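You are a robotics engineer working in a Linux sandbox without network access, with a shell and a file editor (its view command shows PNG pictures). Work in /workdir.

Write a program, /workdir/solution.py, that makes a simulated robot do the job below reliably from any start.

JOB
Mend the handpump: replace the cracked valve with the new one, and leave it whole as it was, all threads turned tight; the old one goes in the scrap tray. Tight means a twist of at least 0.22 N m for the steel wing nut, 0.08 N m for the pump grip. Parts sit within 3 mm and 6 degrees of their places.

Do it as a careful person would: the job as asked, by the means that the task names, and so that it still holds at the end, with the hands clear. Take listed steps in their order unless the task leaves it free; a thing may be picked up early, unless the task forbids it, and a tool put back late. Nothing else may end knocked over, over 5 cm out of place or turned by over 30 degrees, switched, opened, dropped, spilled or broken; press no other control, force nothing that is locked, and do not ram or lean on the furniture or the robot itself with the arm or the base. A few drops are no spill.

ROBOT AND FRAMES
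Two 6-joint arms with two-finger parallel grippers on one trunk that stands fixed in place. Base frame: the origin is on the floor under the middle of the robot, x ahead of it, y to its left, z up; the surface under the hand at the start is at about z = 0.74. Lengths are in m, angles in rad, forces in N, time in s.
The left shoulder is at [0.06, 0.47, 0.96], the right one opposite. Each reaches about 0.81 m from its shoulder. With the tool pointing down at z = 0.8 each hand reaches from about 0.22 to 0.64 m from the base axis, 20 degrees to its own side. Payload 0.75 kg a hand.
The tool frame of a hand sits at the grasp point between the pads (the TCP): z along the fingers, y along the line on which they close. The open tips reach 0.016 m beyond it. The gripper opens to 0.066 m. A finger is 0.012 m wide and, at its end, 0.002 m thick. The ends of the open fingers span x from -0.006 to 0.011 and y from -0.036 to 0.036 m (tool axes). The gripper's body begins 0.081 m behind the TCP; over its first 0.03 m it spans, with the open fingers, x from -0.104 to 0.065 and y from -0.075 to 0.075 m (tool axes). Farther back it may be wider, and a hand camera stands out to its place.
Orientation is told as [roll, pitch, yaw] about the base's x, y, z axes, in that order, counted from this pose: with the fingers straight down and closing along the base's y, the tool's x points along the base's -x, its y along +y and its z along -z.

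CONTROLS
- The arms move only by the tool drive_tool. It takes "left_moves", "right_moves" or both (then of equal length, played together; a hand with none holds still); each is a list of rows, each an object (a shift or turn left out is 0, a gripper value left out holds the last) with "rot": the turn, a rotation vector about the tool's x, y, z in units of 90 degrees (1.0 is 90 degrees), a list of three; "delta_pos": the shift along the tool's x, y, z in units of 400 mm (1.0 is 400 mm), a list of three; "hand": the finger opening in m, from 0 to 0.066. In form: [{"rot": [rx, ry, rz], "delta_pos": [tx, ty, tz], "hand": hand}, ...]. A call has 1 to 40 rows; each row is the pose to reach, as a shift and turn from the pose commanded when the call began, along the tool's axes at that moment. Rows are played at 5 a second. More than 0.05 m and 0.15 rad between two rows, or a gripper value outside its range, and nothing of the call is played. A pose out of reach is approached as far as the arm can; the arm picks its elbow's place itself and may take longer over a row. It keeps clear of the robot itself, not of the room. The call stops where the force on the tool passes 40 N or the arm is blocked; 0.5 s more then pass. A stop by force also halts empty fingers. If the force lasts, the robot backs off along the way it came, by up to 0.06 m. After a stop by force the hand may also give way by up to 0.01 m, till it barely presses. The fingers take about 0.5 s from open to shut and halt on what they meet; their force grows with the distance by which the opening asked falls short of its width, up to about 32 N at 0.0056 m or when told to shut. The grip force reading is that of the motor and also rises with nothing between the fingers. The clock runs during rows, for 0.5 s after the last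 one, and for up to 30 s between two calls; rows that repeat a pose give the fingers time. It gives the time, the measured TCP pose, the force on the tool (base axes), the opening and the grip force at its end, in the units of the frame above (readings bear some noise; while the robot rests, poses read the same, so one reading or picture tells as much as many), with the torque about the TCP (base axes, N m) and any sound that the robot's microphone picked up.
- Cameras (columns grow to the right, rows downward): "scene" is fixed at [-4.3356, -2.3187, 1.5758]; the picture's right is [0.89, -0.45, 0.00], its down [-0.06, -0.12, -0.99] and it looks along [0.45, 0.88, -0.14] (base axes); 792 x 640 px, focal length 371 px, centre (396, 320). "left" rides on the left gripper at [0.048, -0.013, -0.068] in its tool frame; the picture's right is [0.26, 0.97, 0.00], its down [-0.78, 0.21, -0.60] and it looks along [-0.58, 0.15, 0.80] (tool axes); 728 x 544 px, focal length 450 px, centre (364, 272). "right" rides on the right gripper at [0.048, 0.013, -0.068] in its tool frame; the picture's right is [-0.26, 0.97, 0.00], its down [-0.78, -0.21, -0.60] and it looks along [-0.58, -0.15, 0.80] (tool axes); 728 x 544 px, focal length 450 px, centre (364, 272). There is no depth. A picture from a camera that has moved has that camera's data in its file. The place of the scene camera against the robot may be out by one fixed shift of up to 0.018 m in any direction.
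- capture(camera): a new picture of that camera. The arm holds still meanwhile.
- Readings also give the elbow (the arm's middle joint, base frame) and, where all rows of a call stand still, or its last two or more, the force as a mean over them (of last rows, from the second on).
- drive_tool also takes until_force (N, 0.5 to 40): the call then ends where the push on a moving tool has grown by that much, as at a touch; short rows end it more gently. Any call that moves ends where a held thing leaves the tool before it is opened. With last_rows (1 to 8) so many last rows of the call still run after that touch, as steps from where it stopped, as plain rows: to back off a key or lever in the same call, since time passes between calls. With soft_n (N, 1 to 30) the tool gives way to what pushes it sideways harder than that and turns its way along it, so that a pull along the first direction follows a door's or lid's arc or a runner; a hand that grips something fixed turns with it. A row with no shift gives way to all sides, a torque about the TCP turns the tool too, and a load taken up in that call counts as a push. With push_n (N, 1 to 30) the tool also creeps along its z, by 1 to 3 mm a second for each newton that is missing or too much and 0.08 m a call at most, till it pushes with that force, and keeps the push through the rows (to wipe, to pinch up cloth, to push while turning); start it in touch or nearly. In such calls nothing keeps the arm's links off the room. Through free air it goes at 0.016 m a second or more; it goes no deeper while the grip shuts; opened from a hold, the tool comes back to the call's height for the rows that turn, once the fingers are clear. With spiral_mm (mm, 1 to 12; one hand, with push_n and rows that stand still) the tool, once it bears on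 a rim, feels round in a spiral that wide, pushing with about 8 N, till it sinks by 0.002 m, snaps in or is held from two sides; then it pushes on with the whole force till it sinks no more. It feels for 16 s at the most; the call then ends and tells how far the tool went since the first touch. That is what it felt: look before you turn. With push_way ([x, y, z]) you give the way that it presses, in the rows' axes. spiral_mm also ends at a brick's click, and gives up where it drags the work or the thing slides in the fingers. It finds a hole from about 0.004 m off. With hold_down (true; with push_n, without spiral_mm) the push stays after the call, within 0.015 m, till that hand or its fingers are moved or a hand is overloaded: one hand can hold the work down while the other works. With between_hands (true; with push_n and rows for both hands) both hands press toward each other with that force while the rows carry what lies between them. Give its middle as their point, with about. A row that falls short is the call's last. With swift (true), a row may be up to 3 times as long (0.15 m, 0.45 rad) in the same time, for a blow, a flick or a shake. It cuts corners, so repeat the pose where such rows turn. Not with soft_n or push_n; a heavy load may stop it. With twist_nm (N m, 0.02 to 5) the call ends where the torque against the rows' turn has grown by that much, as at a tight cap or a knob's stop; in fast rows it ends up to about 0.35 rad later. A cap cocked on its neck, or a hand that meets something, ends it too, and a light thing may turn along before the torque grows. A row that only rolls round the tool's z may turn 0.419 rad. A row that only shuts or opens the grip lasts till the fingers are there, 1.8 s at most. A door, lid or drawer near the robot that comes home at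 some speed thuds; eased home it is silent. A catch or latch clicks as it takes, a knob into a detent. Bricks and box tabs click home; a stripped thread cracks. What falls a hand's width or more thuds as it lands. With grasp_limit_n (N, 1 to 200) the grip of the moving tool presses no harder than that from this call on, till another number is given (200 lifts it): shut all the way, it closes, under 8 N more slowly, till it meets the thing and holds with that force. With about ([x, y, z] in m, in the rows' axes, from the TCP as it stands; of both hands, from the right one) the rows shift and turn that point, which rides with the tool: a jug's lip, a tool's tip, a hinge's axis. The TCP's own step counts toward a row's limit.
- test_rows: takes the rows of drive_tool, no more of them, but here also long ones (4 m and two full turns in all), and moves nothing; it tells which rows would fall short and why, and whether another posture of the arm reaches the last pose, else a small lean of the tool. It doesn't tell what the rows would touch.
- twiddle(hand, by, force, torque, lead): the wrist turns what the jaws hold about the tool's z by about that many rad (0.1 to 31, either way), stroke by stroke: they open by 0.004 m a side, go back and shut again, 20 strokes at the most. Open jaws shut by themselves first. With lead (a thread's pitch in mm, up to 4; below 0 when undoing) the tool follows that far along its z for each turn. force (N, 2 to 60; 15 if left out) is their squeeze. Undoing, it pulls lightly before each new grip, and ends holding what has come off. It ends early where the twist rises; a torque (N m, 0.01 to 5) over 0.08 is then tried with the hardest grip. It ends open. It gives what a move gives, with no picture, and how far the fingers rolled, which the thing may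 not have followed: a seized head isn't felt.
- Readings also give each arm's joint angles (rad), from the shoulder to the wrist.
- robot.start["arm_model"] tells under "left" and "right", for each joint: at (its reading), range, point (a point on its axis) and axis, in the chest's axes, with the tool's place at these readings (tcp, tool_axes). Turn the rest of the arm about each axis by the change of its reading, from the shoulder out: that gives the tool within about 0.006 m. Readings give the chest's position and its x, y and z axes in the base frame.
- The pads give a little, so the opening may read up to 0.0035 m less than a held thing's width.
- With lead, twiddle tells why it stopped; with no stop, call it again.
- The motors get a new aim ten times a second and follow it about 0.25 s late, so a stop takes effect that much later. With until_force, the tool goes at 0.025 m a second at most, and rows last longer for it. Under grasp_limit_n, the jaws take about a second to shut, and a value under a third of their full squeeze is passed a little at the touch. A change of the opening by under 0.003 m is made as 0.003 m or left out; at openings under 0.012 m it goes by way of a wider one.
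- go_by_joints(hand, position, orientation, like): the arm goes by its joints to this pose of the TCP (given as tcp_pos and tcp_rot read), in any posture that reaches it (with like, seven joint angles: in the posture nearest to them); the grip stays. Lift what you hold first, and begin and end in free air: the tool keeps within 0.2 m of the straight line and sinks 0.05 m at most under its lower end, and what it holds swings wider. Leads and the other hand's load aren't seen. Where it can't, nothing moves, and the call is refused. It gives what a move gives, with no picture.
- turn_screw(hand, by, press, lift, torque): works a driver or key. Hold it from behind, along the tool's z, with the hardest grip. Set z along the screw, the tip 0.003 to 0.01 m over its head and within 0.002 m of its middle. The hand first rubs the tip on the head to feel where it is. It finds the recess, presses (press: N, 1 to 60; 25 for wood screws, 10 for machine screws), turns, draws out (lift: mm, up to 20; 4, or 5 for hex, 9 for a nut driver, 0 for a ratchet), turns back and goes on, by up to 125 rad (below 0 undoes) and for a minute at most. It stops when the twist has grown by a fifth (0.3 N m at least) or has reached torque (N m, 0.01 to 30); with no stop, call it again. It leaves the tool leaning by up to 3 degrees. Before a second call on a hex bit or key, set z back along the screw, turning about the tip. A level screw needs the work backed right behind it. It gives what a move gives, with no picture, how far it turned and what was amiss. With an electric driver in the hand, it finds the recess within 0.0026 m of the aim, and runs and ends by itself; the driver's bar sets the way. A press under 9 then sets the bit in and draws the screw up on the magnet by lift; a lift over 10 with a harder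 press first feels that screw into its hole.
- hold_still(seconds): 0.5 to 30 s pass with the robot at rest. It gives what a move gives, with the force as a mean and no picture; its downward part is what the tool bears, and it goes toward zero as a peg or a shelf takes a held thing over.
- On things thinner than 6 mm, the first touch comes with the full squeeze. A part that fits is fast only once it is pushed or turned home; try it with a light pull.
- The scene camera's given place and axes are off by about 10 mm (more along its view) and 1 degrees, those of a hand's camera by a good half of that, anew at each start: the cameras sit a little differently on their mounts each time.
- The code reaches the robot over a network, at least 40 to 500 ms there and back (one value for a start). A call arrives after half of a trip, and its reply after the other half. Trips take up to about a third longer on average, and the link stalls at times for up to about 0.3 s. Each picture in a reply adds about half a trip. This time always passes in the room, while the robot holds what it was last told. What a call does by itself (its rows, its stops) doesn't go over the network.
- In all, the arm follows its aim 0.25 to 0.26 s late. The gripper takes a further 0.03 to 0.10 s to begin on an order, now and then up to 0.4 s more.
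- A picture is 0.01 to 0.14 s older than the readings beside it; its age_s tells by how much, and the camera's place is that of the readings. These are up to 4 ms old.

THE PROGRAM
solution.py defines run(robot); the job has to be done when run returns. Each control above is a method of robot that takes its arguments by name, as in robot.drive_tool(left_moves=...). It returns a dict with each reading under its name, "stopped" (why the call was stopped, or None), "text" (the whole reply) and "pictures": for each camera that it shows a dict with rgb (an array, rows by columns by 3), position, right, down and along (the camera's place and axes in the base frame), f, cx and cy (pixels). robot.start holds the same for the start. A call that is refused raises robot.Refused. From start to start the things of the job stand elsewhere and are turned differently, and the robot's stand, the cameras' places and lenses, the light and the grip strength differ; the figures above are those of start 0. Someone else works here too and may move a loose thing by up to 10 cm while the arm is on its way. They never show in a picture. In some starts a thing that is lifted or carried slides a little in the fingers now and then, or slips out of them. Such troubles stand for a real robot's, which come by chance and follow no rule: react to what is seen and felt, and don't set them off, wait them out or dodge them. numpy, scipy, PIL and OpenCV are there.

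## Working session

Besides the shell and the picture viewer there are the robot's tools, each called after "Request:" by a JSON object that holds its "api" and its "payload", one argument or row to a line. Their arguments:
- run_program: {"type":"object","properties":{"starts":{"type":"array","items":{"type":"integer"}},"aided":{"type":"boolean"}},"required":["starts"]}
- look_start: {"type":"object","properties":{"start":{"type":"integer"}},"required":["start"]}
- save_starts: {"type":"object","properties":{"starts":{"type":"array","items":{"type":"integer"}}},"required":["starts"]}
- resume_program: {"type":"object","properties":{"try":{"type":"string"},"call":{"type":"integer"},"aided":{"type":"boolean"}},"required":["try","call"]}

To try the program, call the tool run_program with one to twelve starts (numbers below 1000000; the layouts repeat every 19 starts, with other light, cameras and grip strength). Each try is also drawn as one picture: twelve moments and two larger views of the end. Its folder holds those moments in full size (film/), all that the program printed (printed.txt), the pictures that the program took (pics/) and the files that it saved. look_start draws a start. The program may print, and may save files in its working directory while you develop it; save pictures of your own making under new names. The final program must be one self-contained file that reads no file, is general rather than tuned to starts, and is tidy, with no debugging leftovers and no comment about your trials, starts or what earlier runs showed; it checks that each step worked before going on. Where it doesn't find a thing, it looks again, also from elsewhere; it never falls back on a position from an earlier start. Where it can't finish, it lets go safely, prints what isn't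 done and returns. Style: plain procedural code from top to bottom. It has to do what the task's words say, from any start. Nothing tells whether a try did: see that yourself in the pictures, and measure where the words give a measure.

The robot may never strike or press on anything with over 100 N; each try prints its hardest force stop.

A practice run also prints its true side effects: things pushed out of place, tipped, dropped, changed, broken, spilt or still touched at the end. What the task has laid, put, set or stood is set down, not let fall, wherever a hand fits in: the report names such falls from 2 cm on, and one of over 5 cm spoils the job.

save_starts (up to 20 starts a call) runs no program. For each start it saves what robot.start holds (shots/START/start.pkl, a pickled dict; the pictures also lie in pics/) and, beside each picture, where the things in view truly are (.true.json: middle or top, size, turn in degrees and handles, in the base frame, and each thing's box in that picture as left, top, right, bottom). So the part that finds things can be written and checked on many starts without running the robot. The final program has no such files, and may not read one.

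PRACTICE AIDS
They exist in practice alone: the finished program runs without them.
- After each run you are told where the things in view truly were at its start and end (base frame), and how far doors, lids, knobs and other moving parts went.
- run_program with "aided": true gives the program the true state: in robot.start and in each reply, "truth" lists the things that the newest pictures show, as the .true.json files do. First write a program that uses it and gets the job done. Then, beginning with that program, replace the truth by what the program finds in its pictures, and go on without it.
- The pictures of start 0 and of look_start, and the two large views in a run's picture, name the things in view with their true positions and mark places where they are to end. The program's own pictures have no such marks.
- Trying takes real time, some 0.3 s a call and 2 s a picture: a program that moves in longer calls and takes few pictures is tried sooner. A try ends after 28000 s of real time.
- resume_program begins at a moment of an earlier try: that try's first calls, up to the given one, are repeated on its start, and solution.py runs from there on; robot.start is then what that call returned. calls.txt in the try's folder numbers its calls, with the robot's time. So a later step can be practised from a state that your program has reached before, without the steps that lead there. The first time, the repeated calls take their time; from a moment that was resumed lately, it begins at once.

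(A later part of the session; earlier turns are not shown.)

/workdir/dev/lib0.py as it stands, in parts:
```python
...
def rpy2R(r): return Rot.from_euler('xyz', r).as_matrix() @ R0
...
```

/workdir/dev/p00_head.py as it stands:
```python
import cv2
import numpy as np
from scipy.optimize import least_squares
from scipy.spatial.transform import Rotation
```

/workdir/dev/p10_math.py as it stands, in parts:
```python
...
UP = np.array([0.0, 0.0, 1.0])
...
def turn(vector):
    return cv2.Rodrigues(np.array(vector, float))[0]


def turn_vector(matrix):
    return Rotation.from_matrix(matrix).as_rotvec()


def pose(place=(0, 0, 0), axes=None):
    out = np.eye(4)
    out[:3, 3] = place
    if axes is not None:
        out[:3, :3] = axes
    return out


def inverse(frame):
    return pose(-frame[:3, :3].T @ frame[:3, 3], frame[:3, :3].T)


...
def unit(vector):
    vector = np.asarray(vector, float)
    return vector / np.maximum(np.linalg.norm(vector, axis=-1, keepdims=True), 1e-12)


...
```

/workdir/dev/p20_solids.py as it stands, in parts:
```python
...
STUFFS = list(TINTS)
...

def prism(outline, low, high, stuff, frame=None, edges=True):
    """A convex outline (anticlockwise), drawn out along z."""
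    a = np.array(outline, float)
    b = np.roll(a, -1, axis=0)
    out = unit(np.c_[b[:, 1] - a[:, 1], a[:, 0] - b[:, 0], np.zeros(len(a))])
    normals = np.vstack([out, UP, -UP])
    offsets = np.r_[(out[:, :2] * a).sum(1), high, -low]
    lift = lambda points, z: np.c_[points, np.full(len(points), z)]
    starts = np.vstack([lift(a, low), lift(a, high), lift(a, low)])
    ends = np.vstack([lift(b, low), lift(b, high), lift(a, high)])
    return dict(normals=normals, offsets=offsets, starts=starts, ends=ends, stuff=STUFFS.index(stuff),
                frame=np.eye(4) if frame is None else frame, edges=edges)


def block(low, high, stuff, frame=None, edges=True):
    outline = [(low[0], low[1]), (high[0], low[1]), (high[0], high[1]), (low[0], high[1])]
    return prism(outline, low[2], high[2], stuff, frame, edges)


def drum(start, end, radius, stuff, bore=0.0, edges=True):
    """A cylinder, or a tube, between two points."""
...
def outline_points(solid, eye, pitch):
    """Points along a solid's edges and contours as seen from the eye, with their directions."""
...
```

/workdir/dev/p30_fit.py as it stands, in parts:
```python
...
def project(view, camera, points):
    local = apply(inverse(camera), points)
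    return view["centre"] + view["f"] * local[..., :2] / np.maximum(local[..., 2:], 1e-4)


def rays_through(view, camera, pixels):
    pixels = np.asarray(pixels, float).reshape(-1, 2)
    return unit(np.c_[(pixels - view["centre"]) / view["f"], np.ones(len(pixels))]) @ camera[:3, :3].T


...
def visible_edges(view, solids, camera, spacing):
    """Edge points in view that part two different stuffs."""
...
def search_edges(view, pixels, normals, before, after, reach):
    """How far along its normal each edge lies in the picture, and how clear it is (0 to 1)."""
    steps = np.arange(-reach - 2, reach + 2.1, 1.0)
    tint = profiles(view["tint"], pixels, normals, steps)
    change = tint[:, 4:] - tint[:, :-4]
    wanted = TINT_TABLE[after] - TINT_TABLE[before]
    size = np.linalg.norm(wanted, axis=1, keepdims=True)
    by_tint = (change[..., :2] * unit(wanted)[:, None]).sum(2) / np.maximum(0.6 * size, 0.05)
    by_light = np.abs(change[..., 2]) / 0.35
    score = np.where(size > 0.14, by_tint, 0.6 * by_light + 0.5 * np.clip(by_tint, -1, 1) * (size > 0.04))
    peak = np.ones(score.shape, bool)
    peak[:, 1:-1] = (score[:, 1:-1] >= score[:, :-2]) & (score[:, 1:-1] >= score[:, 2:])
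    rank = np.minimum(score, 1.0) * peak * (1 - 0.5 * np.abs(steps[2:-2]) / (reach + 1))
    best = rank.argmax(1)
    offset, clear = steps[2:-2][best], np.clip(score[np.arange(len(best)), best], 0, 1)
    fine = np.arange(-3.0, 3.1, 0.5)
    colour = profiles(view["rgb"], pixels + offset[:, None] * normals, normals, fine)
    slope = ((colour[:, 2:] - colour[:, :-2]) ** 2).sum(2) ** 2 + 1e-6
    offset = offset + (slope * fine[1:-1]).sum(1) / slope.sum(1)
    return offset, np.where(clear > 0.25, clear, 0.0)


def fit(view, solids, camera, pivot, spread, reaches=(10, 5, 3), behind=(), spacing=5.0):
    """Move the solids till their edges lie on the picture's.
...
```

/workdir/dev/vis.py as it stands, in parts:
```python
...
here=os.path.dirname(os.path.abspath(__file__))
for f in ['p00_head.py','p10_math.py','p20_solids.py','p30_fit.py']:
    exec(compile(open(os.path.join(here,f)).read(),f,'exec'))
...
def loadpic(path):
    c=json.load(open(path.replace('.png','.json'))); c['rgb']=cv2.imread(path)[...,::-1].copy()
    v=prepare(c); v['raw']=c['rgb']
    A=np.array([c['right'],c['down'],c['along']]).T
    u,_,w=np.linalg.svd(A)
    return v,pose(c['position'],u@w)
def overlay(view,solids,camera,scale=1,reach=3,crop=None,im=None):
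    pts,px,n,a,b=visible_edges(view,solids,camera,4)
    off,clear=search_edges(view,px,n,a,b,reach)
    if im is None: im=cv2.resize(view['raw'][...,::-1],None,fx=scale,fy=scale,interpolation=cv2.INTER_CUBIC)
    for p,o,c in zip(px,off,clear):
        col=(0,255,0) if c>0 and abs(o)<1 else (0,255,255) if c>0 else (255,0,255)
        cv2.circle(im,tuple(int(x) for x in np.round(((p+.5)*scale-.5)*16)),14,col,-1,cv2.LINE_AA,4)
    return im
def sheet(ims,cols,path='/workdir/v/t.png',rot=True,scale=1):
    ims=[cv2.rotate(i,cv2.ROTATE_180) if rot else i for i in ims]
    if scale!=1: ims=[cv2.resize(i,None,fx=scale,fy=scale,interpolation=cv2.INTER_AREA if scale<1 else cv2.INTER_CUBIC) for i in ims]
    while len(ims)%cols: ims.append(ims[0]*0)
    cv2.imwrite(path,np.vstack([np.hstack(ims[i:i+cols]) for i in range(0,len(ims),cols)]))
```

Request:
{"api": "run_program", "payload": {
  "starts": [0,2,4,6],
  "aided": true
}}

```text
start 0: the program crashed; ended at 17 s after 13 calls; force stops 0; side effects: none; picture: runs/004_start0/film.png
truly, at the start (base frame, m): new valve middle [0.357, -0.06, 0.751], turned -46.0 degrees; pump barrel middle [0.49, 0.1, 0.82], turned -90.0 degrees; pump cover middle [0.49, 0.1, 0.903], turned -90.0 degrees; steel wing nut middle [0.49, 0.04, 0.913], turned -90.0 degrees; scrap top [0.63, -0.2, 0.744], turned -90.0 degrees
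truly, at the end (base frame, m): new valve middle [0.357, -0.06, 0.751], turned -46.0 degrees; pump barrel middle [0.49, 0.1, 0.82], turned -90.0 degrees; scrap top [0.63, -0.2, 0.744], turned -90.0 degrees; scrap tray middle [0.63, -0.2, 0.755], turned -90.0 degrees
901  1.0891 -0.0425] F=[2.0, -0.4, -0.3] T=[-0.02, -0.04, -0.03] gap=0.022 gf=0.0 q=[0.377, -0.075, 0.0, 1.915, 0.108, 1.604, 0.363] stop=None pics=[]
[move] t=10.2 p=[0.3004 0.3516 0.9945] dp=[ 0.4  1.6 -5.5] drot=[ 0.4901  1.0891 -0.0425] F=[1.0, 0.2, -0.2] T=[-0.03, -0.03, -0.03] gap=0.0 gf=25.0 q=[0.377, -0.075, 0.0, 1.915, 0.108, 1.604, 0.363] stop=None pics=[]
[move] t=12.5 p=[0.3003 0.3516 0.9945] dp=[ 0.3  1.6 -5.5] drot=[ 0.4912  1.0886 -0.1571] F=[1.2, -0.2, -0.1] T=[0.01, -0.02, -0.05] gap=0.0661 gf=0.0 q=[0.377, -0.075, 0.0, 1.915, 0.108, 1.604, 0.363] stop=None pics=[]
[jmove] t=14.8 p=[0.3275 0.2038 1.0486] dp=[ -2.5   3.8 -11.4] drot=[0.8269 1.0512 0.5932] F=[-1.9, 2.6, -1.6] T=[-0.04, -0.02, 0.05] gap=0.0661 gf=0.1 q=[0.798, 0.012, 0.0, 1.597, -0.028, 1.461, 0.309] stop=None pics=[]
[jmove] t=17.3 p=[0.3371 0.0096 0.9692] dp=[-1.2619 13.1739 -4.6033] drot=[ 1.8979  1.9915 -2.8491] F=[-3.2, 6.1, -1.6] T=[-0.02, 0.07, -0.02] gap=0.0661 gf=0.1 q=[1.143, 0.637, 0.0, 0.956, -0.312, 1.511, 1.602] stop=None pics=[]
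Traceback (most recent call last):
  File "solution.py", line 119, in run
    jmove(L,p,R); L.snap('pump'); k+=1
    ~~~~~^^^^^^^
  File "solution.py", line 93, in jmove
    assert not r['stopped'] and 'out of reach' not in r['text'], r['text']
           ^^^^^^^^^^^^^^^^^^^^^^^^^^^^^^^^^^^^^^^^^^^^^^^^^^^^
AssertionError: time_s: 17.3
left_tcp_pos: [0.3371, 0.0096, 0.9692]
left_tcp_rot: [-0.047, -0.31, 0.456]
left_ft_force: [-3.2, 6.1, -1.6]
left_wrist_torque: [-0.02, 0.07, -0.02]
left_finger_gap: 0.0661
left_finger_force: 0.1
left_joint angles: [1.143, 0.637, 0.0, 0.956, -0.312, 1.511, 1.602]
left_elbow: [0.154, 0.264, 1.166]
left hand out of reach, approached as far as the arm can: row 9 (row 9: the arm would meet the other arm; short by 0.012 m and 0.052 rad)
right_tcp_pos: [0.2684, -0.1092, 1.0849]
right_tcp_rot: [-0.014, 0.01, 0.007]
right_ft_force: [-0.4, 0.4, 1.3]
right_wrist_torque: [-0.02, 0.01, -0.01]
right_finger_gap: 0.0661
right_finger_force: 0.1
right_joint angles: [1.047, 0.22, 0.0, 1.201, 0.002, 1.74, 1.038]
right_elbow: [0.1221, -0.3629, 1.2399]
left joints allow a turn about the tool's z of: [4.538, -1.396]
chest position: [-0.0, -0.0, 0.96]
chest axes: [[1.0, 0.0, 0.0], [0.0, 1.0, 0.0], [0.0, 0.0, 1.0]]

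start 2: the program ran to its end; ended at 76 s after 56 calls; force stops 0; side effects: none; picture: runs/004_start2/film.png
truly, at the start (base frame, m): new valve middle [0.299, 0.103, 0.751], turned 49.0 degrees; pump barrel middle [0.49, 0.2, 0.82], turned -90.0 degrees; spout head middle [0.467, 0.2, 0.875], turned -90.0 degrees; pump cover middle [0.49, 0.2, 0.903], turned -90.0 degrees; steel wing nut middle [0.49, 0.26, 0.913], turned -90.0 degrees; pump grip middle [0.49, 0.2, 0.948], turned -90.0 degrees; scrap top [0.505, -0.087, 0.744], turned 25.0 degrees; scrap tray middle [0.505, -0.087, 0.755], turned 25.0 degrees
truly, at the end (base frame, m): new valve middle [0.299, 0.103, 0.751], turned 49.0 degrees; pump barrel middle [0.49, 0.2, 0.82], turned -90.0 degrees; pump plunger middle [0.49, 0.2, 0.875], turned -90.0 degrees; spout head middle [0.467, 0.2, 0.875], turned -90.0 degrees; pump cover middle [0.49, 0.2, 0.903], turned -90.0 degrees; steel wing nut middle [0.49, 0.26, 0.913], turned -90.0 degrees; steel wing nut middle [0.49, 0.14, 0.913], turned -90.0 degrees; pump grip middle [0.49, 0.2, 0.948], turned -90.0 degrees; scrap top [0.505, -0.087, 0.744], turned 25.0 degrees; scrap tray middle [0.505, -0.087, 0.755], turned 25.0 degrees
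] stop=None pics=[]
[jmove] t=46.8 p=[0.2771 0.1316 0.8687] dp=[-0.6262  4.0353 -4.875 ] drot=[1.0704 0.5243 0.1412] F=[0.2, 2.8, 1.3] T=[-0.01, 0.1, -0.05] gap=0.066 gf=0.1 q=[1.384, 0.346, 0.0, 2.063, -1.1, 1.007, 2.388] stop=None pics=[]
[jmove] t=50.3 p=[0.2974 0.2697 0.909 ] dp=[-1.3755 -1.3145 -6.2473] drot=[ 0.81    0.5666 -0.0813] F=[0.7, -2.0, -1.1] T=[0.01, -0.06, 0.0] gap=0.066 gf=0.0 q=[1.134, -0.073, 0.0, 2.398, -0.962, 0.923, 0.881] stop=None pics=[]
[jmove] t=54.2 p=[0.3236 0.091  0.9774] dp=[-4.6704  2.9059 -9.1075] drot=[ 0.9554  0.6718 -0.7523] F=[-2.6, 3.5, -1.7] T=[-0.01, -0.01, -0.08] gap=0.066 gf=0.0 q=[1.093, 0.37, 0.0, 1.368, -0.304, 1.421, 1.564] stop=None pics=[]
[jmove] t=57.2 p=[0.3315 0.229  0.9122] dp=[-2.3697  0.213  -8.1949] drot=[ 1.1373  0.9216 -0.0112] F=[1.5, -2.1, -1.0] T=[0.0, 0.02, 0.09] gap=0.066 gf=0.0 q=[0.88, -0.07, 0.0, 2.267, -0.524, 0.597, 0.84] stop=None pics=[]
[jmove] t=59.6 p=[0.3361 0.2389 0.969 ] dp=[-2.9452  1.1331 -6.4649] drot=[ 0.8022  0.8224 -0.0694] F=[-2.9, 2.8, -1.6] T=[-0.05, -0.05, 0.01] gap=0.066 gf=0.0 q=[0.791, -0.035, 0.0, 1.937, -0.188, 1.117, 0.257] stop=None pics=[]
[jmove] t=62.5 p=[0.3301 0.2084 0.8838] dp=[ 2.1139  1.425  -2.0929] drot=[0.55   0.3766 0.3967] F=[0.0, 0.3, 1.1] T=[0.08, 0.0, -0.02] gap=0.066 gf=0.0 q=[1.07, 0.117, 0.0, 2.222, -0.949, 0.756, 1.45] stop=None pics=[]
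[jmove] t=65.3 p=[0.3061 0.1103 0.91  ] dp=[ 1.678   6.3263 -6.7115] drot=[1.2911 0.4853 0.344 ] F=[-0.7, 3.3, 0.2] T=[0.04, 0.0, -0.04] gap=0.066 gf=0.0 q=[1.206, 0.225, 0.0, 1.925, -0.737, 0.86, 2.089] stop=None pics=[]
[jmove] t=68.3 p=[0.2919 0.2132 0.9451] dp=[-1.5566  0.0786 -8.7299] drot=[ 0.9321  0.4925 -0.0952] F=[1.3, -2.2, -0.9] T=[-0.09, -0.03, 0.01] gap=0.066 gf=0.0 q=[1.096, -0.016, 0.0, 2.061, -0.525, 1.087, 0.93] stop=None pics=[]
[jmove] t=71.1 p=[0.3388 0.22   0.945 ] dp=[-2.2605 -0.9268 -9.3723] drot=[0.7964 1.1496 0.179 ] F=[2.2, -3.5, -0.6] T=[0.05, 0.1, 0.02] gap=0.066 gf=0.1 q=[0.733, -0.122, 0.0, 2.176, -0.007, 0.639, 0.785] stop=None pics=[]
[jmove] t=72.8 p=[0.3089 0.2287 0.9598] dp=[ -3.6665   3.2733 -12.1213] drot=[1.3503 1.4216 0.7049] F=[-0.6, 0.0, -1.9] T=[-0.02, -0.03, 0.04] gap=0.066 gf=0.0 q=[0.766, -0.185, 0.0, 2.161, 0.01, 0.822, 0.667] stop=None pics=[]
[jmove] t=76.1 p=[0.3194 0.2917 0.9628] dp=[ 1.4696  1.7881 -4.5758] drot=[0.592  0.7344 0.6898] F=[2.3, -1.9, -0.2] T=[-0.05, 0.02, 0.01] gap=0.066 gf=0.0 q=[0.874, -0.253, 0.0, 2.267, -0.557, 0.93, 0.103] stop=None pics=[]

start 4: the program ran to its end; ended at 87 s after 56 calls; force stops 0; side effects: none; picture: runs/004_start4/film.png
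truly, at the start (base frame, m): new valve middle [0.296, 0.049, 0.751], turned 68.0 degrees; pump barrel middle [0.49, 0.3, 0.82], turned -90.0 degrees; spout head middle [0.467, 0.3, 0.875], turned -90.0 degrees; pump cover middle [0.49, 0.3, 0.903], turned -90.0 degrees; steel wing nut middle [0.49, 0.36, 0.913], turned -90.0 degrees; steel wing nut middle [0.49, 0.24, 0.913], turned -90.0 degrees; pump grip middle [0.49, 0.3, 0.948], turned -90.0 degrees
truly, at the end (base frame, m): new valve middle [0.296, 0.049, 0.751], turned 68.0 degrees; pump barrel middle [0.49, 0.3, 0.82], turned -90.0 degrees; pump plunger middle [0.49, 0.3, 0.875], turned -90.0 degrees; spout head middle [0.467, 0.3, 0.875], turned -90.0 degrees; pump cover middle [0.49, 0.3, 0.903], turned -90.0 degrees; steel wing nut middle [0.49, 0.36, 0.913], turned -90.0 degrees; steel wing nut middle [0.49, 0.24, 0.913], turned -90.0 degrees; pump grip middle [0.49, 0.3, 0.948], turned -90.0 degrees; scrap tray middle [0.534, 0.034, 0.755], turned 171.0 degrees
ove] t=44.3 p=[0.3181 0.2805 0.9028] dp=[-0.709   1.4534 -1.7812] drot=[0.3751 0.5906 0.1766] F=[1.5, 0.6, 1.4] T=[0.09, 0.01, -0.02] gap=0.066 gf=0.1 q=[0.927, -0.157, 0.0, 2.464, -0.918, 0.625, 1.518] stop=None pics=[]
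[jmove] t=47.5 p=[0.338  0.2941 0.993 ] dp=[ -5.2925   0.487  -10.8553] drot=[ 1.0486  1.9957 -0.0779] F=[-0.5, -1.1, -1.4] T=[0.03, -0.01, 0.05] gap=0.066 gf=0.1 q=[0.387, -0.339, 0.0, 2.243, 0.403, 0.827, 0.714] stop=None pics=[]
[jmove] t=50.9 p=[0.3985 0.2855 1.0381] dp=[-1.8735 -2.5977 -8.0542] drot=[ 0.885   0.8588 -0.8868] F=[2.7, -2.2, 0.0] T=[0.06, 0.0, -0.06] gap=0.066 gf=0.1 q=[0.351, -0.354, 0.0, 2.271, 0.724, 0.449, 1.503] stop=None pics=[]
[jmove] t=52.9 p=[0.4091 0.338  1.0475] dp=[-3.7144 -2.5815 -9.5757] drot=[ 0.2919  1.3999 -0.2264] F=[-2.7, 0.0, -0.4] T=[0.02, 0.04, 0.07] gap=0.066 gf=0.1 q=[0.045, -0.339, 0.0, 2.25, 1.03, 0.745, 1.103] stop=None pics=[]
[jmove] t=56.0 p=[0.4391 0.213  1.0428] dp=[ -1.2383   3.763  -10.6597] drot=[0.8473 1.0033 0.12  ] F=[-2.7, 2.4, -2.0] T=[-0.02, -0.03, -0.06] gap=0.066 gf=0.1 q=[0.651, 0.012, 0.0, 1.705, -0.159, 0.918, 2.29] stop=None pics=[]
[jmove] t=63.9 p=[0.5505 0.3794 1.0208] dp=[-1.053  -2.4182 -9.1226] drot=[ 0.3662  1.3255 -0.049 ] F=[-3.2, 0.2, -0.2] T=[0.0, 0.04, 0.03] gap=0.066 gf=0.0 q=[0.234, 0.682, 0.0, 0.682, -0.136, 1.93, -2.126] stop=None pics=[]
[jmove] t=70.5 p=[0.4292 0.192  1.0334] dp=[  2.3859   1.7305 -15.9804] drot=[0.9612 1.4172 0.1369] F=[2.9, -1.7, 1.0] T=[-0.01, -0.02, -0.06] gap=0.066 gf=0.1 q=[0.621, 0.307, 0.0, 1.248, 0.058, 1.513, 1.532] stop=None pics=[]
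[jmove] t=74.0 p=[0.5204 0.2178 1.0214] dp=[ -4.818   -2.2964 -10.4618] drot=[ 0.5075  1.4782 -0.7445] F=[-4.2, 2.3, -2.3] T=[0.0, 0.02, -0.03] gap=0.066 gf=0.1 q=[0.546, 0.435, 0.0, 1.112, -0.122, 1.37, 2.651] stop=None pics=[]
[jmove] t=77.0 p=[0.4601 0.1777 1.0431] dp=[ 0.5605  2.2595 -9.542 ] drot=[0.7382 1.3338 0.468 ] F=[-5.0, 3.2, -2.2] T=[-0.02, -0.08, 0.05] gap=0.066 gf=0.0 q=[0.614, 0.464, 0.0, 0.972, 0.044, 1.653, 1.834] stop=None pics=[]
[jmove] t=81.1 p=[0.4124 0.3164 1.0207] dp=[  1.1987  -3.0761 -11.3172] drot=[0.7842 1.5751 0.2539] F=[4.0, -1.2, -0.3] T=[0.03, -0.04, 0.04] gap=0.066 gf=0.1 q=[0.384, 0.225, 0.0, 1.422, 0.051, 1.696, -0.04] stop=None pics=[]
[jmove] t=86.8 p=[0.5425 0.2327 1.0337] dp=[ -0.423    3.199  -11.7205] drot=[ 0.7212  1.8051 -0.0004] F=[-4.7, 3.7, -1.9] T=[-0.02, 0.06, -0.05] gap=0.066 gf=0.1 q=[0.485, 0.522, 0.0, 0.918, -0.073, 1.504, 2.653] stop=None pics=[]

start 6: the program ran to its end; ended at 98 s after 57 calls; force stops 0; side effects: none; picture: runs/004_start6/film.png
truly, at the start (base frame, m): new valve middle [0.567, -0.004, 0.751], turned -68.0 degrees; pump barrel middle [0.49, 0.15, 0.82], turned -90.0 degrees; spout head middle [0.467, 0.15, 0.875], turned -90.0 degrees; pump cover middle [0.49, 0.15, 0.903], turned -90.0 degrees; steel wing nut middle [0.49, 0.21, 0.913], turned -90.0 degrees; steel wing nut middle [0.49, 0.09, 0.913], turned -90.0 degrees; pump grip middle [0.49, 0.15, 0.948], turned -90.0 degrees; scrap top [0.63, -0.15, 0.744], turned -90.0 degrees
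truly, at the end (base frame, m): new valve middle [0.567, -0.004, 0.751], turned -68.0 degrees; pump barrel middle [0.49, 0.15, 0.82], turned -90.0 degrees; pump plunger middle [0.49, 0.15, 0.875], turned -90.0 degrees; spout head middle [0.467, 0.15, 0.875], turned -90.0 degrees; pump cover middle [0.49, 0.15, 0.903], turned -90.0 degrees; steel wing nut middle [0.49, 0.21, 0.913], turned -90.0 degrees; steel wing nut middle [0.49, 0.09, 0.913], turned -90.0 degrees; pump grip middle [0.49, 0.15, 0.948], turned -90.0 degrees; scrap top [0.63, -0.15, 0.744], turned -90.0 degrees
77] stop=None pics=[]
[jmove] t=57.1 p=[0.324  0.1239 0.995 ] dp=[  0.9842   1.6895 -11.1367] drot=[1.1735 1.0008 0.4964] F=[2.1, -1.6, -0.7] T=[-0.03, -0.01, 0.03] gap=0.066 gf=0.0 q=[1.005, -0.079, 0.0, 2.039, -0.367, 0.552, 2.098] stop=None pics=[]
[jmove] t=61.7 p=[0.3283 0.251  1.0489] dp=[ -1.7   1.  -11.1] drot=[1.1837 1.5733 0.081 ] F=[-1.0, 0.5, -1.9] T=[0.01, -0.06, 0.04] gap=0.066 gf=0.1 q=[0.695, -0.084, 0.0, 1.709, -0.017, 1.454, 0.195] stop=None pics=[]
[jmove] t=63.9 p=[0.3291 0.2397 0.9834] dp=[-0.1699  1.1825 -7.0322] drot=[1.0647 1.1743 0.3111] F=[2.4, -2.3, 0.6] T=[0.02, 0.04, 0.05] gap=0.066 gf=0.0 q=[0.771, -0.134, 0.0, 2.007, -0.131, 1.026, -0.024] stop=None pics=[]
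[jmove] t=67.4 p=[0.3428 0.2361 0.9235] dp=[-1.6572 -0.325  -1.837 ] drot=[ 0.1709  0.3353 -0.142 ] F=[-0.7, -0.6, 0.4] T=[0.05, 0.02, 0.04] gap=0.066 gf=0.0 q=[0.424, -0.101, 0.0, 2.386, 1.134, 0.564, -0.941] stop=None pics=[]
[jmove] t=71.7 p=[0.3363 0.1788 0.904 ] dp=[-4.1074  5.9655 -8.5765] drot=[1.1188 1.1457 0.0217] F=[-2.5, 2.6, -0.3] T=[0.04, 0.02, -0.02] gap=0.066 gf=0.1 q=[0.843, 0.026, 0.0, 2.178, -0.141, 0.461, 0.859] stop=None pics=[]
[jmove] t=74.9 p=[0.3324 0.1331 0.9156] dp=[-2.5663  6.794  -9.2162] drot=[1.2854 1.0333 0.3068] F=[-1.8, 3.1, -0.4] T=[0.02, 0.0, 0.0] gap=0.066 gf=0.1 q=[0.977, 0.065, 0.0, 2.142, -0.527, 0.377, 1.758] stop=None pics=[]
[jmove] t=80.1 p=[0.3137 0.2125 0.9308] dp=[-1.6305  5.6498 -6.4009] drot=[0.4823 0.466  0.8269] F=[-0.9, 2.1, 0.0] T=[-0.11, 0.02, 0.01] gap=0.066 gf=0.0 q=[1.208, 0.112, 0.0, 2.121, -0.937, 1.131, 0.473] stop=None pics=[]
[jmove] t=85.7 p=[0.3335 0.0937 0.9757] dp=[-3.072   3.2809 -8.7528] drot=[ 1.5739  0.6388 -0.1916] F=[-0.5, 2.0, 0.3] T=[0.06, -0.01, -0.03] gap=0.066 gf=0.1 q=[1.094, 0.122, 0.0, 1.815, -0.508, 0.805, 2.155] stop=None pics=[]
[jmove] t=90.3 p=[0.3297 0.1961 0.8944] dp=[-1.6078  1.097  -8.4726] drot=[0.8833 0.6497 0.3549] F=[1.9, -3.5, -0.4] T=[-0.01, 0.02, 0.08] gap=0.066 gf=0.1 q=[1.012, 0.106, 0.0, 2.115, -0.639, 0.775, 0.579] stop=None pics=[]
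[jmove] t=94.3 p=[0.3282 0.1488 0.8962] dp=[-0.4866  2.4913 -9.4017] drot=[1.3077 0.655  0.0505] F=[1.3, -3.0, -0.3] T=[0.05, -0.01, 0.02] gap=0.066 gf=0.0 q=[1.045, 0.089, 0.0, 2.234, -1.073, 0.415, 2.065] stop=None pics=[]
[jmove] t=96.8 p=[0.2846 0.1629 0.8939] dp=[ -1.907    6.5992 -12.7559] drot=[1.6207 0.7183 0.4543] F=[-0.1, 0.7, -2.8] T=[-0.06, 0.0, 0.01] gap=0.066 gf=0.1 q=[1.19, 0.059, 0.0, 2.238, -0.885, 0.656, 1.716] stop=None pics=[]
```

```bash
ls /workdir/runs
```

```text
002_start1
003_start4
004_start0
004_start2
004_start4
004_start6
```

```bash
cd /workdir/dev; ls ../runs/004_start2/pics | tr '\n' ' ' | cut -c1-500; python3 -c "
from vis import *
import glob
fs=sorted(glob.glob('/workdir/runs/004_start2/pics/*_left.png'))[1:5]
sheet([(255*(cv2.imread(f)/255.)**.6).astype('u1') for f in fs],2,rot=False)"
```

```text
000_left.json 000_left.png 000_right.json 000_right.png 000_scene.json 000_scene.png 003_left.json 003_left.png 006_left.json 006_left.png 008_left.json 008_left.png 010_left.json 010_left.png 013_left.json 013_left.png 016_left.json 016_left.png 019_left.json 019_left.png 021_left.json 021_left.png 024_left.json 024_left.png 026_left.json 026_left.png 028_left.json 028_left.png 031_left.json 031_left.png 033_left.json 033_left.png 036_left.json 036_left.png 038_left.json 038_left.png 041_left.j
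```

View /workdir/v/t.png

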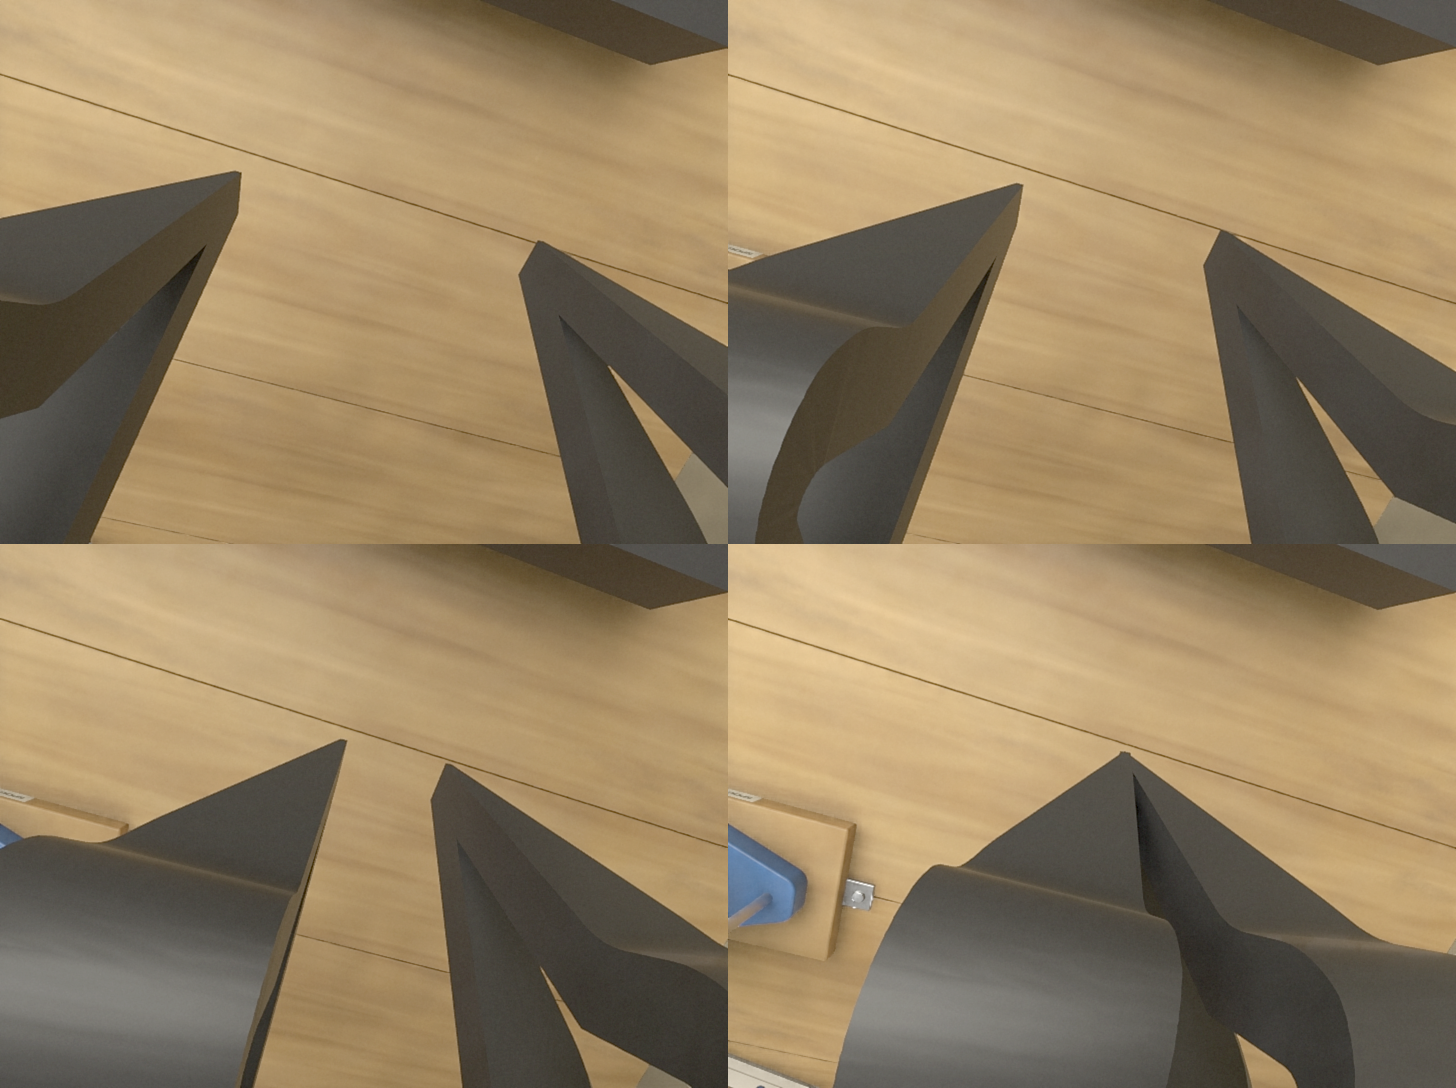

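```bash
cd /workdir/dev; python3 - <<'EOF'
s=open('p20_solids.py').read()
old=s[s.index('def prism('):s.index('def block(')]
new='''def frustum(low, high, stuff, frame=None, edges=True):
    """The convex solid between two level outlines (anticlockwise, corner for corner)."""
    low, high = np.array(low, float), np.array(high, float)
    low_next, high_next = np.roll(low, -1, axis=0), np.roll(high, -1, axis=0)
    out = unit(np.cross(low_next - low, high - low))
    return dict(normals=np.vstack([out, UP, -UP]), offsets=np.r_[(out * low).sum(1), high[0, 2], -low[0, 2]],
                starts=np.vstack([low, high, low]), ends=np.vstack([low_next, high_next, high]),
                stuff=STUFFS.index(stuff), frame=np.eye(4) if frame is None else frame, edges=edges)


def prism(outline, low, high, stuff, frame=None, edges=True):
    return frustum([(x, y, low) for x, y in outline], [(x, y, high) for x, y in outline], stuff, frame, edges)


'''
open('p20_solids.py','w').write(s.replace(old,new))
EOF
cat > ba.py <<'EOF'
from vis import *
from scipy.spatial import cKDTree
def allpts(S,eye,view,spacing):
    return np.vstack([outline_points(s,eye,spacing*max(np.linalg.norm(s['frame'][:3,3]-eye),.05)/view['f'])[0] for s in S if s['edges']])
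def bundle(build,d,keys,items,groups=None,reaches=(6,4,3,3),spread=None,sig=None,intr=False,spacing=5,verbose=True):
    """items: dicts with view, cam (in model frame), arg; groups: items with the same group share a camera correction"""
    groups=list(range(len(items))) if groups is None else groups
    ng=max(groups)+1; nk=len(keys)+(4 if intr else 0); ki=np.zeros(4)
    acc=np.zeros((ng,6)); d0=dict(d)
    for reach in reaches:
        rows=[]
        for it,g in zip(items,groups):
            v,c=it['view'],it['cam']; eye=c[:3,3]; S=build(d,it.get('arg'))
            P,px,n,a,b=visible_edges(v,S,c,spacing)
            if len(P)<10: continue
            off,clear=search_edges(v,px,n,a,b,reach)
            A=allpts(S,eye,v,spacing); idx=cKDTree(A).query(P)[1]
            J=np.zeros((len(P),nk+6))
            for k,key in enumerate(keys):
                for e in (1e-7,-1e-7):
                    B=allpts(build(dict(d,**{key:d[key]+e}),it.get('arg')),eye,v,spacing)
                    if B.shape==A.shape:
                        J[:,k]=((project(v,c,B[idx])-px)*n).sum(1)/e; break
            if intr:
                r=px-v['centre']; J[:,nk-4]=(r*n).sum(1); J[:,nk-3]=(r*n).sum(1)*(r*r).sum(1)/v['f']**2; J[:,nk-2:nk]=n*100
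            for k in range(6):
                e=np.zeros(6); e[k]=1e-6
                J[:,nk+k]=((project(v,c@pose(e[3:],turn(e[:3])),P)-px)*n).sum(1)/1e-6
            rows.append((g,J,off,clear))
        x=np.zeros(nk+6*ng)
        for w in (reach,reach*.6,max(reach*.35,.7),max(reach*.2,.6)):
            H=np.zeros((len(x),len(x))); b=np.zeros(len(x)); res=[]
            for g,J,off,clear in rows:
                ix=np.r_[np.arange(nk),nk+6*g+np.arange(6)]
                r=off-J@x[ix]; W=clear/(1+(r/w)**2)**2
                H[np.ix_(ix,ix)]+=(J.T*W)@J; b[ix]+=J.T@(W*off); res.append(r[clear>0])
            pr=np.r_[[1/(sig or {}).get(k,.005)**2 for k in keys],[1/.02**2]*(nk-len(keys)),np.tile(1/np.array(spread or [.1]*3+[.02]*3)**2,ng)]
            x0=np.r_[[d0[k]-d[k] for k in keys],np.zeros(nk-len(keys)),-acc.ravel()]
            x=np.linalg.solve(H+np.diag(pr),b+pr*x0)
        for k,key in enumerate(keys): d[key]+=x[k]
        X=x[nk:].reshape(ng,6); acc+=X
        for it,g in zip(items,groups): it['cam']=it['cam']@pose(X[g,3:],turn(X[g,:3]))
        res=np.concatenate(res)
        if verbose: print(reach,'n',len(res),'median',np.median(np.abs(res)).round(3),'in1',(np.abs(res)<1).mean().round(3), 'intr',x[len(keys):nk] if intr else '')
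    sd=np.sqrt(np.diag(np.linalg.inv(H+np.diag(pr))))
    if verbose: print(', '.join(f'{k}={d[k]:.5f}({sd[i]*1e3:.2f})' for i,k in enumerate(keys)))
    return d,acc
def mount(side):
    s=1 if side=='left' else -1
    A=np.array([[.26*s,.97,0],[-.78,.21*s,-.6],[-.58,.15*s,.8]]).T
    u,_,w=np.linalg.svd(A); return pose([.048,-.013*s,-.068],u@w)
EOF
cat > fing0.py <<'EOF'
from ba import *
import pickle,glob
exec(open('lib0.py').read().split('class Arm')[0])
# nominal mount from readings
for s in (0,1,2):
    d=pickle.load(open(f'../shots/{s}/start.pkl','rb'))
    for side in ('left','right'):
        T=pose(d[side+'_tcp_pos'],rpy2R(d[side+'_tcp_rot'])); p=d['pictures'][side]
        M=inverse(T)@pose(p['position'],np.array([p['right'],p['down'],p['along']]).T)
        print(s,side,M[:3,3]*1000,np.degrees(turn_vector(mount(side)[:3,:3].T@M[:3,:3])))
# corners picked in start 2
v,_=loadpic('/workdir/runs/004_start2/pics/003_left.png'); C=mount('left')
def tri(obs):
    A=np.zeros((3,3));b=np.zeros(3)
    for (px,dy) in obs:
        r=rays_through(v,C,px)[0]; o=C[:3,3]-[0,dy,0]; P=np.eye(3)-np.outer(r,r); A+=P;b+=P@o
    return np.linalg.solve(A,b)*1000
print('A front',tri([((241,173),-.033),((1023-728,185),-.022),((347,741-544),-.011)]))
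print('A back',tri([((238,212),-.033),((1018-728,225),-.022)]))
print('B front',tri([((538,240),.033),((1221-728,230),.022),((446,764-544),.011)]))
print('B back',tri([((519,274),.033),((1203-728,265),.022),((431,799-544),.011)]))
print('A knee',tri([((60,302),-.033),((905-728,326),-.022),((299,892-544),-.011),((1145-728,914-544),0)]))
print('B knee',tri([((1420-728,412),.022),((612,945-544),.011),((1222-728,925-544),0)]))
print('A outer knee',tri([((110,842-544),-.011),((960-728,866-544),0)]))
print('B win',tri([((559,315),.033),((1237-728,305),.022),((458,842-544),.011)]))
print('A win',tri([((206,245),-.033),((995-728,258),-.022)]))
EOF
python3 fing0.py
```

```text
0 left [ 47.3518 -12.7065 -68.6611] [ 0.1274 -0.0444  0.1379]
0 right [ 47.4411  12.723  -67.0221] [ 0.0221 -0.0834 -0.0943]
1 left [ 47.5806 -12.8469 -68.4483] [0.1222 0.0225 0.1951]
1 right [ 47.321   12.3774 -67.3037] [ 0.0575 -0.1475 -0.1779]
2 left [ 47.8695 -12.7432 -68.2871] [-0.054   0.1661  0.0567]
2 right [ 47.4451  12.5503 -67.3328] [-0.0292  0.0857 -0.2235]
A front [ 4.5104  5.7848 16.9431]
A back [-3.5403  6.4304 14.5653]
B front [ 4.7291  6.0325 17.6699]
B back [-4.6705  5.808  17.0229]
A knee [ 16.3265   0.4253 -38.2785]
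B knee [ 19.1566   7.5895 -40.2661]
A outer knee [ 16.4761 -17.5416 -36.6848]
B win [-2.2234  8.5881  0.5535]
A win [-2.5151  3.9485 -0.1888]
```

```bash
cd /workdir/dev; python3 - <<'EOF'
s=open('p30_fit.py').read()
s=s.replace('''    peak = np.ones(score.shape, bool)
''','''    darker = 1.0 * (before == STUFFS.index("black")) - (after == STUFFS.index("black"))
    score = np.where(darker[:, None] != 0, darker[:, None] * change[..., 2] / 0.6, score)
    peak = np.ones(score.shape, bool)
''')
open('p30_fit.py','w').write(s)
EOF
cat > fing1.py <<'EOF'
from ba import *
import glob
F=dict(tip=.016,front=.005,back=-.005,inner=0.,outer=.0016,sf=.215,sb=.25,si=.06,so=.40)
def fingers(d,gap):
    g=type('o',(),d); out=[]
    def ring(z,s):
        k=g.tip-z; xs=(g.back-g.sb*k,g.front+g.sf*k); ys=sorted([s*(gap/2+g.inner+g.si*k),s*(gap/2+g.outer+g.so*k)])
        return [(xs[0],ys[0],z),(xs[1],ys[0],z),(xs[1],ys[1],z),(xs[0],ys[1],z)]
    for s in (-1,1):
        out.append(frustum(ring(-.036,s),ring(g.tip,s),'black'))
        out.append(frustum(ring(-.075,s),ring(-.036,s),'black',edges=False))
        out.append(drum((.012,s*(gap/2+.003),-.056),(.012,s*(gap/2+.03),-.056),.02,'black',edges=False))
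    return out
if __name__=='__main__':
    items=[];groups=[];g=0
    for s in (0,2,4,6):
        fs=sorted(glob.glob(f'/workdir/runs/004_start{s}/pics/*_left.png'))[1:4]
        c=mount('left')
        for f,gap in zip(fs,(.066,.044,.022)):
            v,_=loadpic(f)
            if gap==.066:
                m,share,count,_=fit(v,fingers(F,gap),c,c[:3,3],[.01]*3+[.005]*3,reaches=(50,25,10,5)); c=inverse(m)@c; print(s,share,count,m[:3,3]*1000)
            items.append(dict(view=v,cam=c.copy(),arg=gap)); groups.append(g)
        g+=1
    bundle(fingers,F,['sf','sb','si','so','back','inner','outer'],items,groups,reaches=(10,6,4,3,3),spread=[.01]*3+[.005]*3,sig=dict(sf=.1,sb=.1,si=.1,so=.1))
    sheet([overlay(i['view'],fingers(F,i['arg']),i['cam']) for i in items[3:7]],2,rot=False)
    for side in ('left','right'):
      X=[]
      for s in range(19):
        v,_=loadpic(f'/workdir/shots/{s}/pics/000_{side}.png'); c0=mount(side)
        m,share,count,_=fit(v,fingers(F,.066),c0,c0[:3,3],[.01]*3+[.005]*3,reaches=(50,25,10,5,3)); c=inverse(m)@c0
        if share>.6: X.append(np.r_[(c-c0)[:3,3]*1000,np.degrees(turn_vector(c[:3,:3]@c0[:3,:3].T))])
      print(side,len(X),np.mean(X,0),np.std(X,0))
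EOF
python3 fing1.py
```

```text
0 0.7991071428571429 179 [ 3.6798 -3.686   1.6657]
2 0.8363636363636363 184 [-0.786   5.5022  2.7191]
4 0.7797356828193832 177 [ 6.3166  2.6549 -7.3528]
6 0.8211009174311926 179 [1.0476 3.5552 4.2981]
10 n 2668 median 0.101 in1 0.988 intr 
6 n 2717 median 0.088 in1 0.993 intr 
4 n 2693 median 0.085 in1 0.996 intr 
3 n 2686 median 0.084 in1 0.996 intr 
3 n 2689 median 0.083 in1 0.996 intr 
sf=0.19892(4.78), sb=0.36017(5.47), si=0.10034(0.96), so=0.44806(3.88), back=-0.00489(0.05), inner=-0.00005(0.02), outer=0.00172(0.08)
left 18 [-3.1444 -0.3938 -1.2723 -0.1688 -0.0168  0.1232] [3.8769 3.5659 5.3928 0.3378 0.3675 0.385 ]
right 18 [-3.1541 -0.1755 -0.5194  0.2015 -0.0648 -0.0052] [3.9825 3.0963 7.0478 0.2113 0.3333 0.3839]
```

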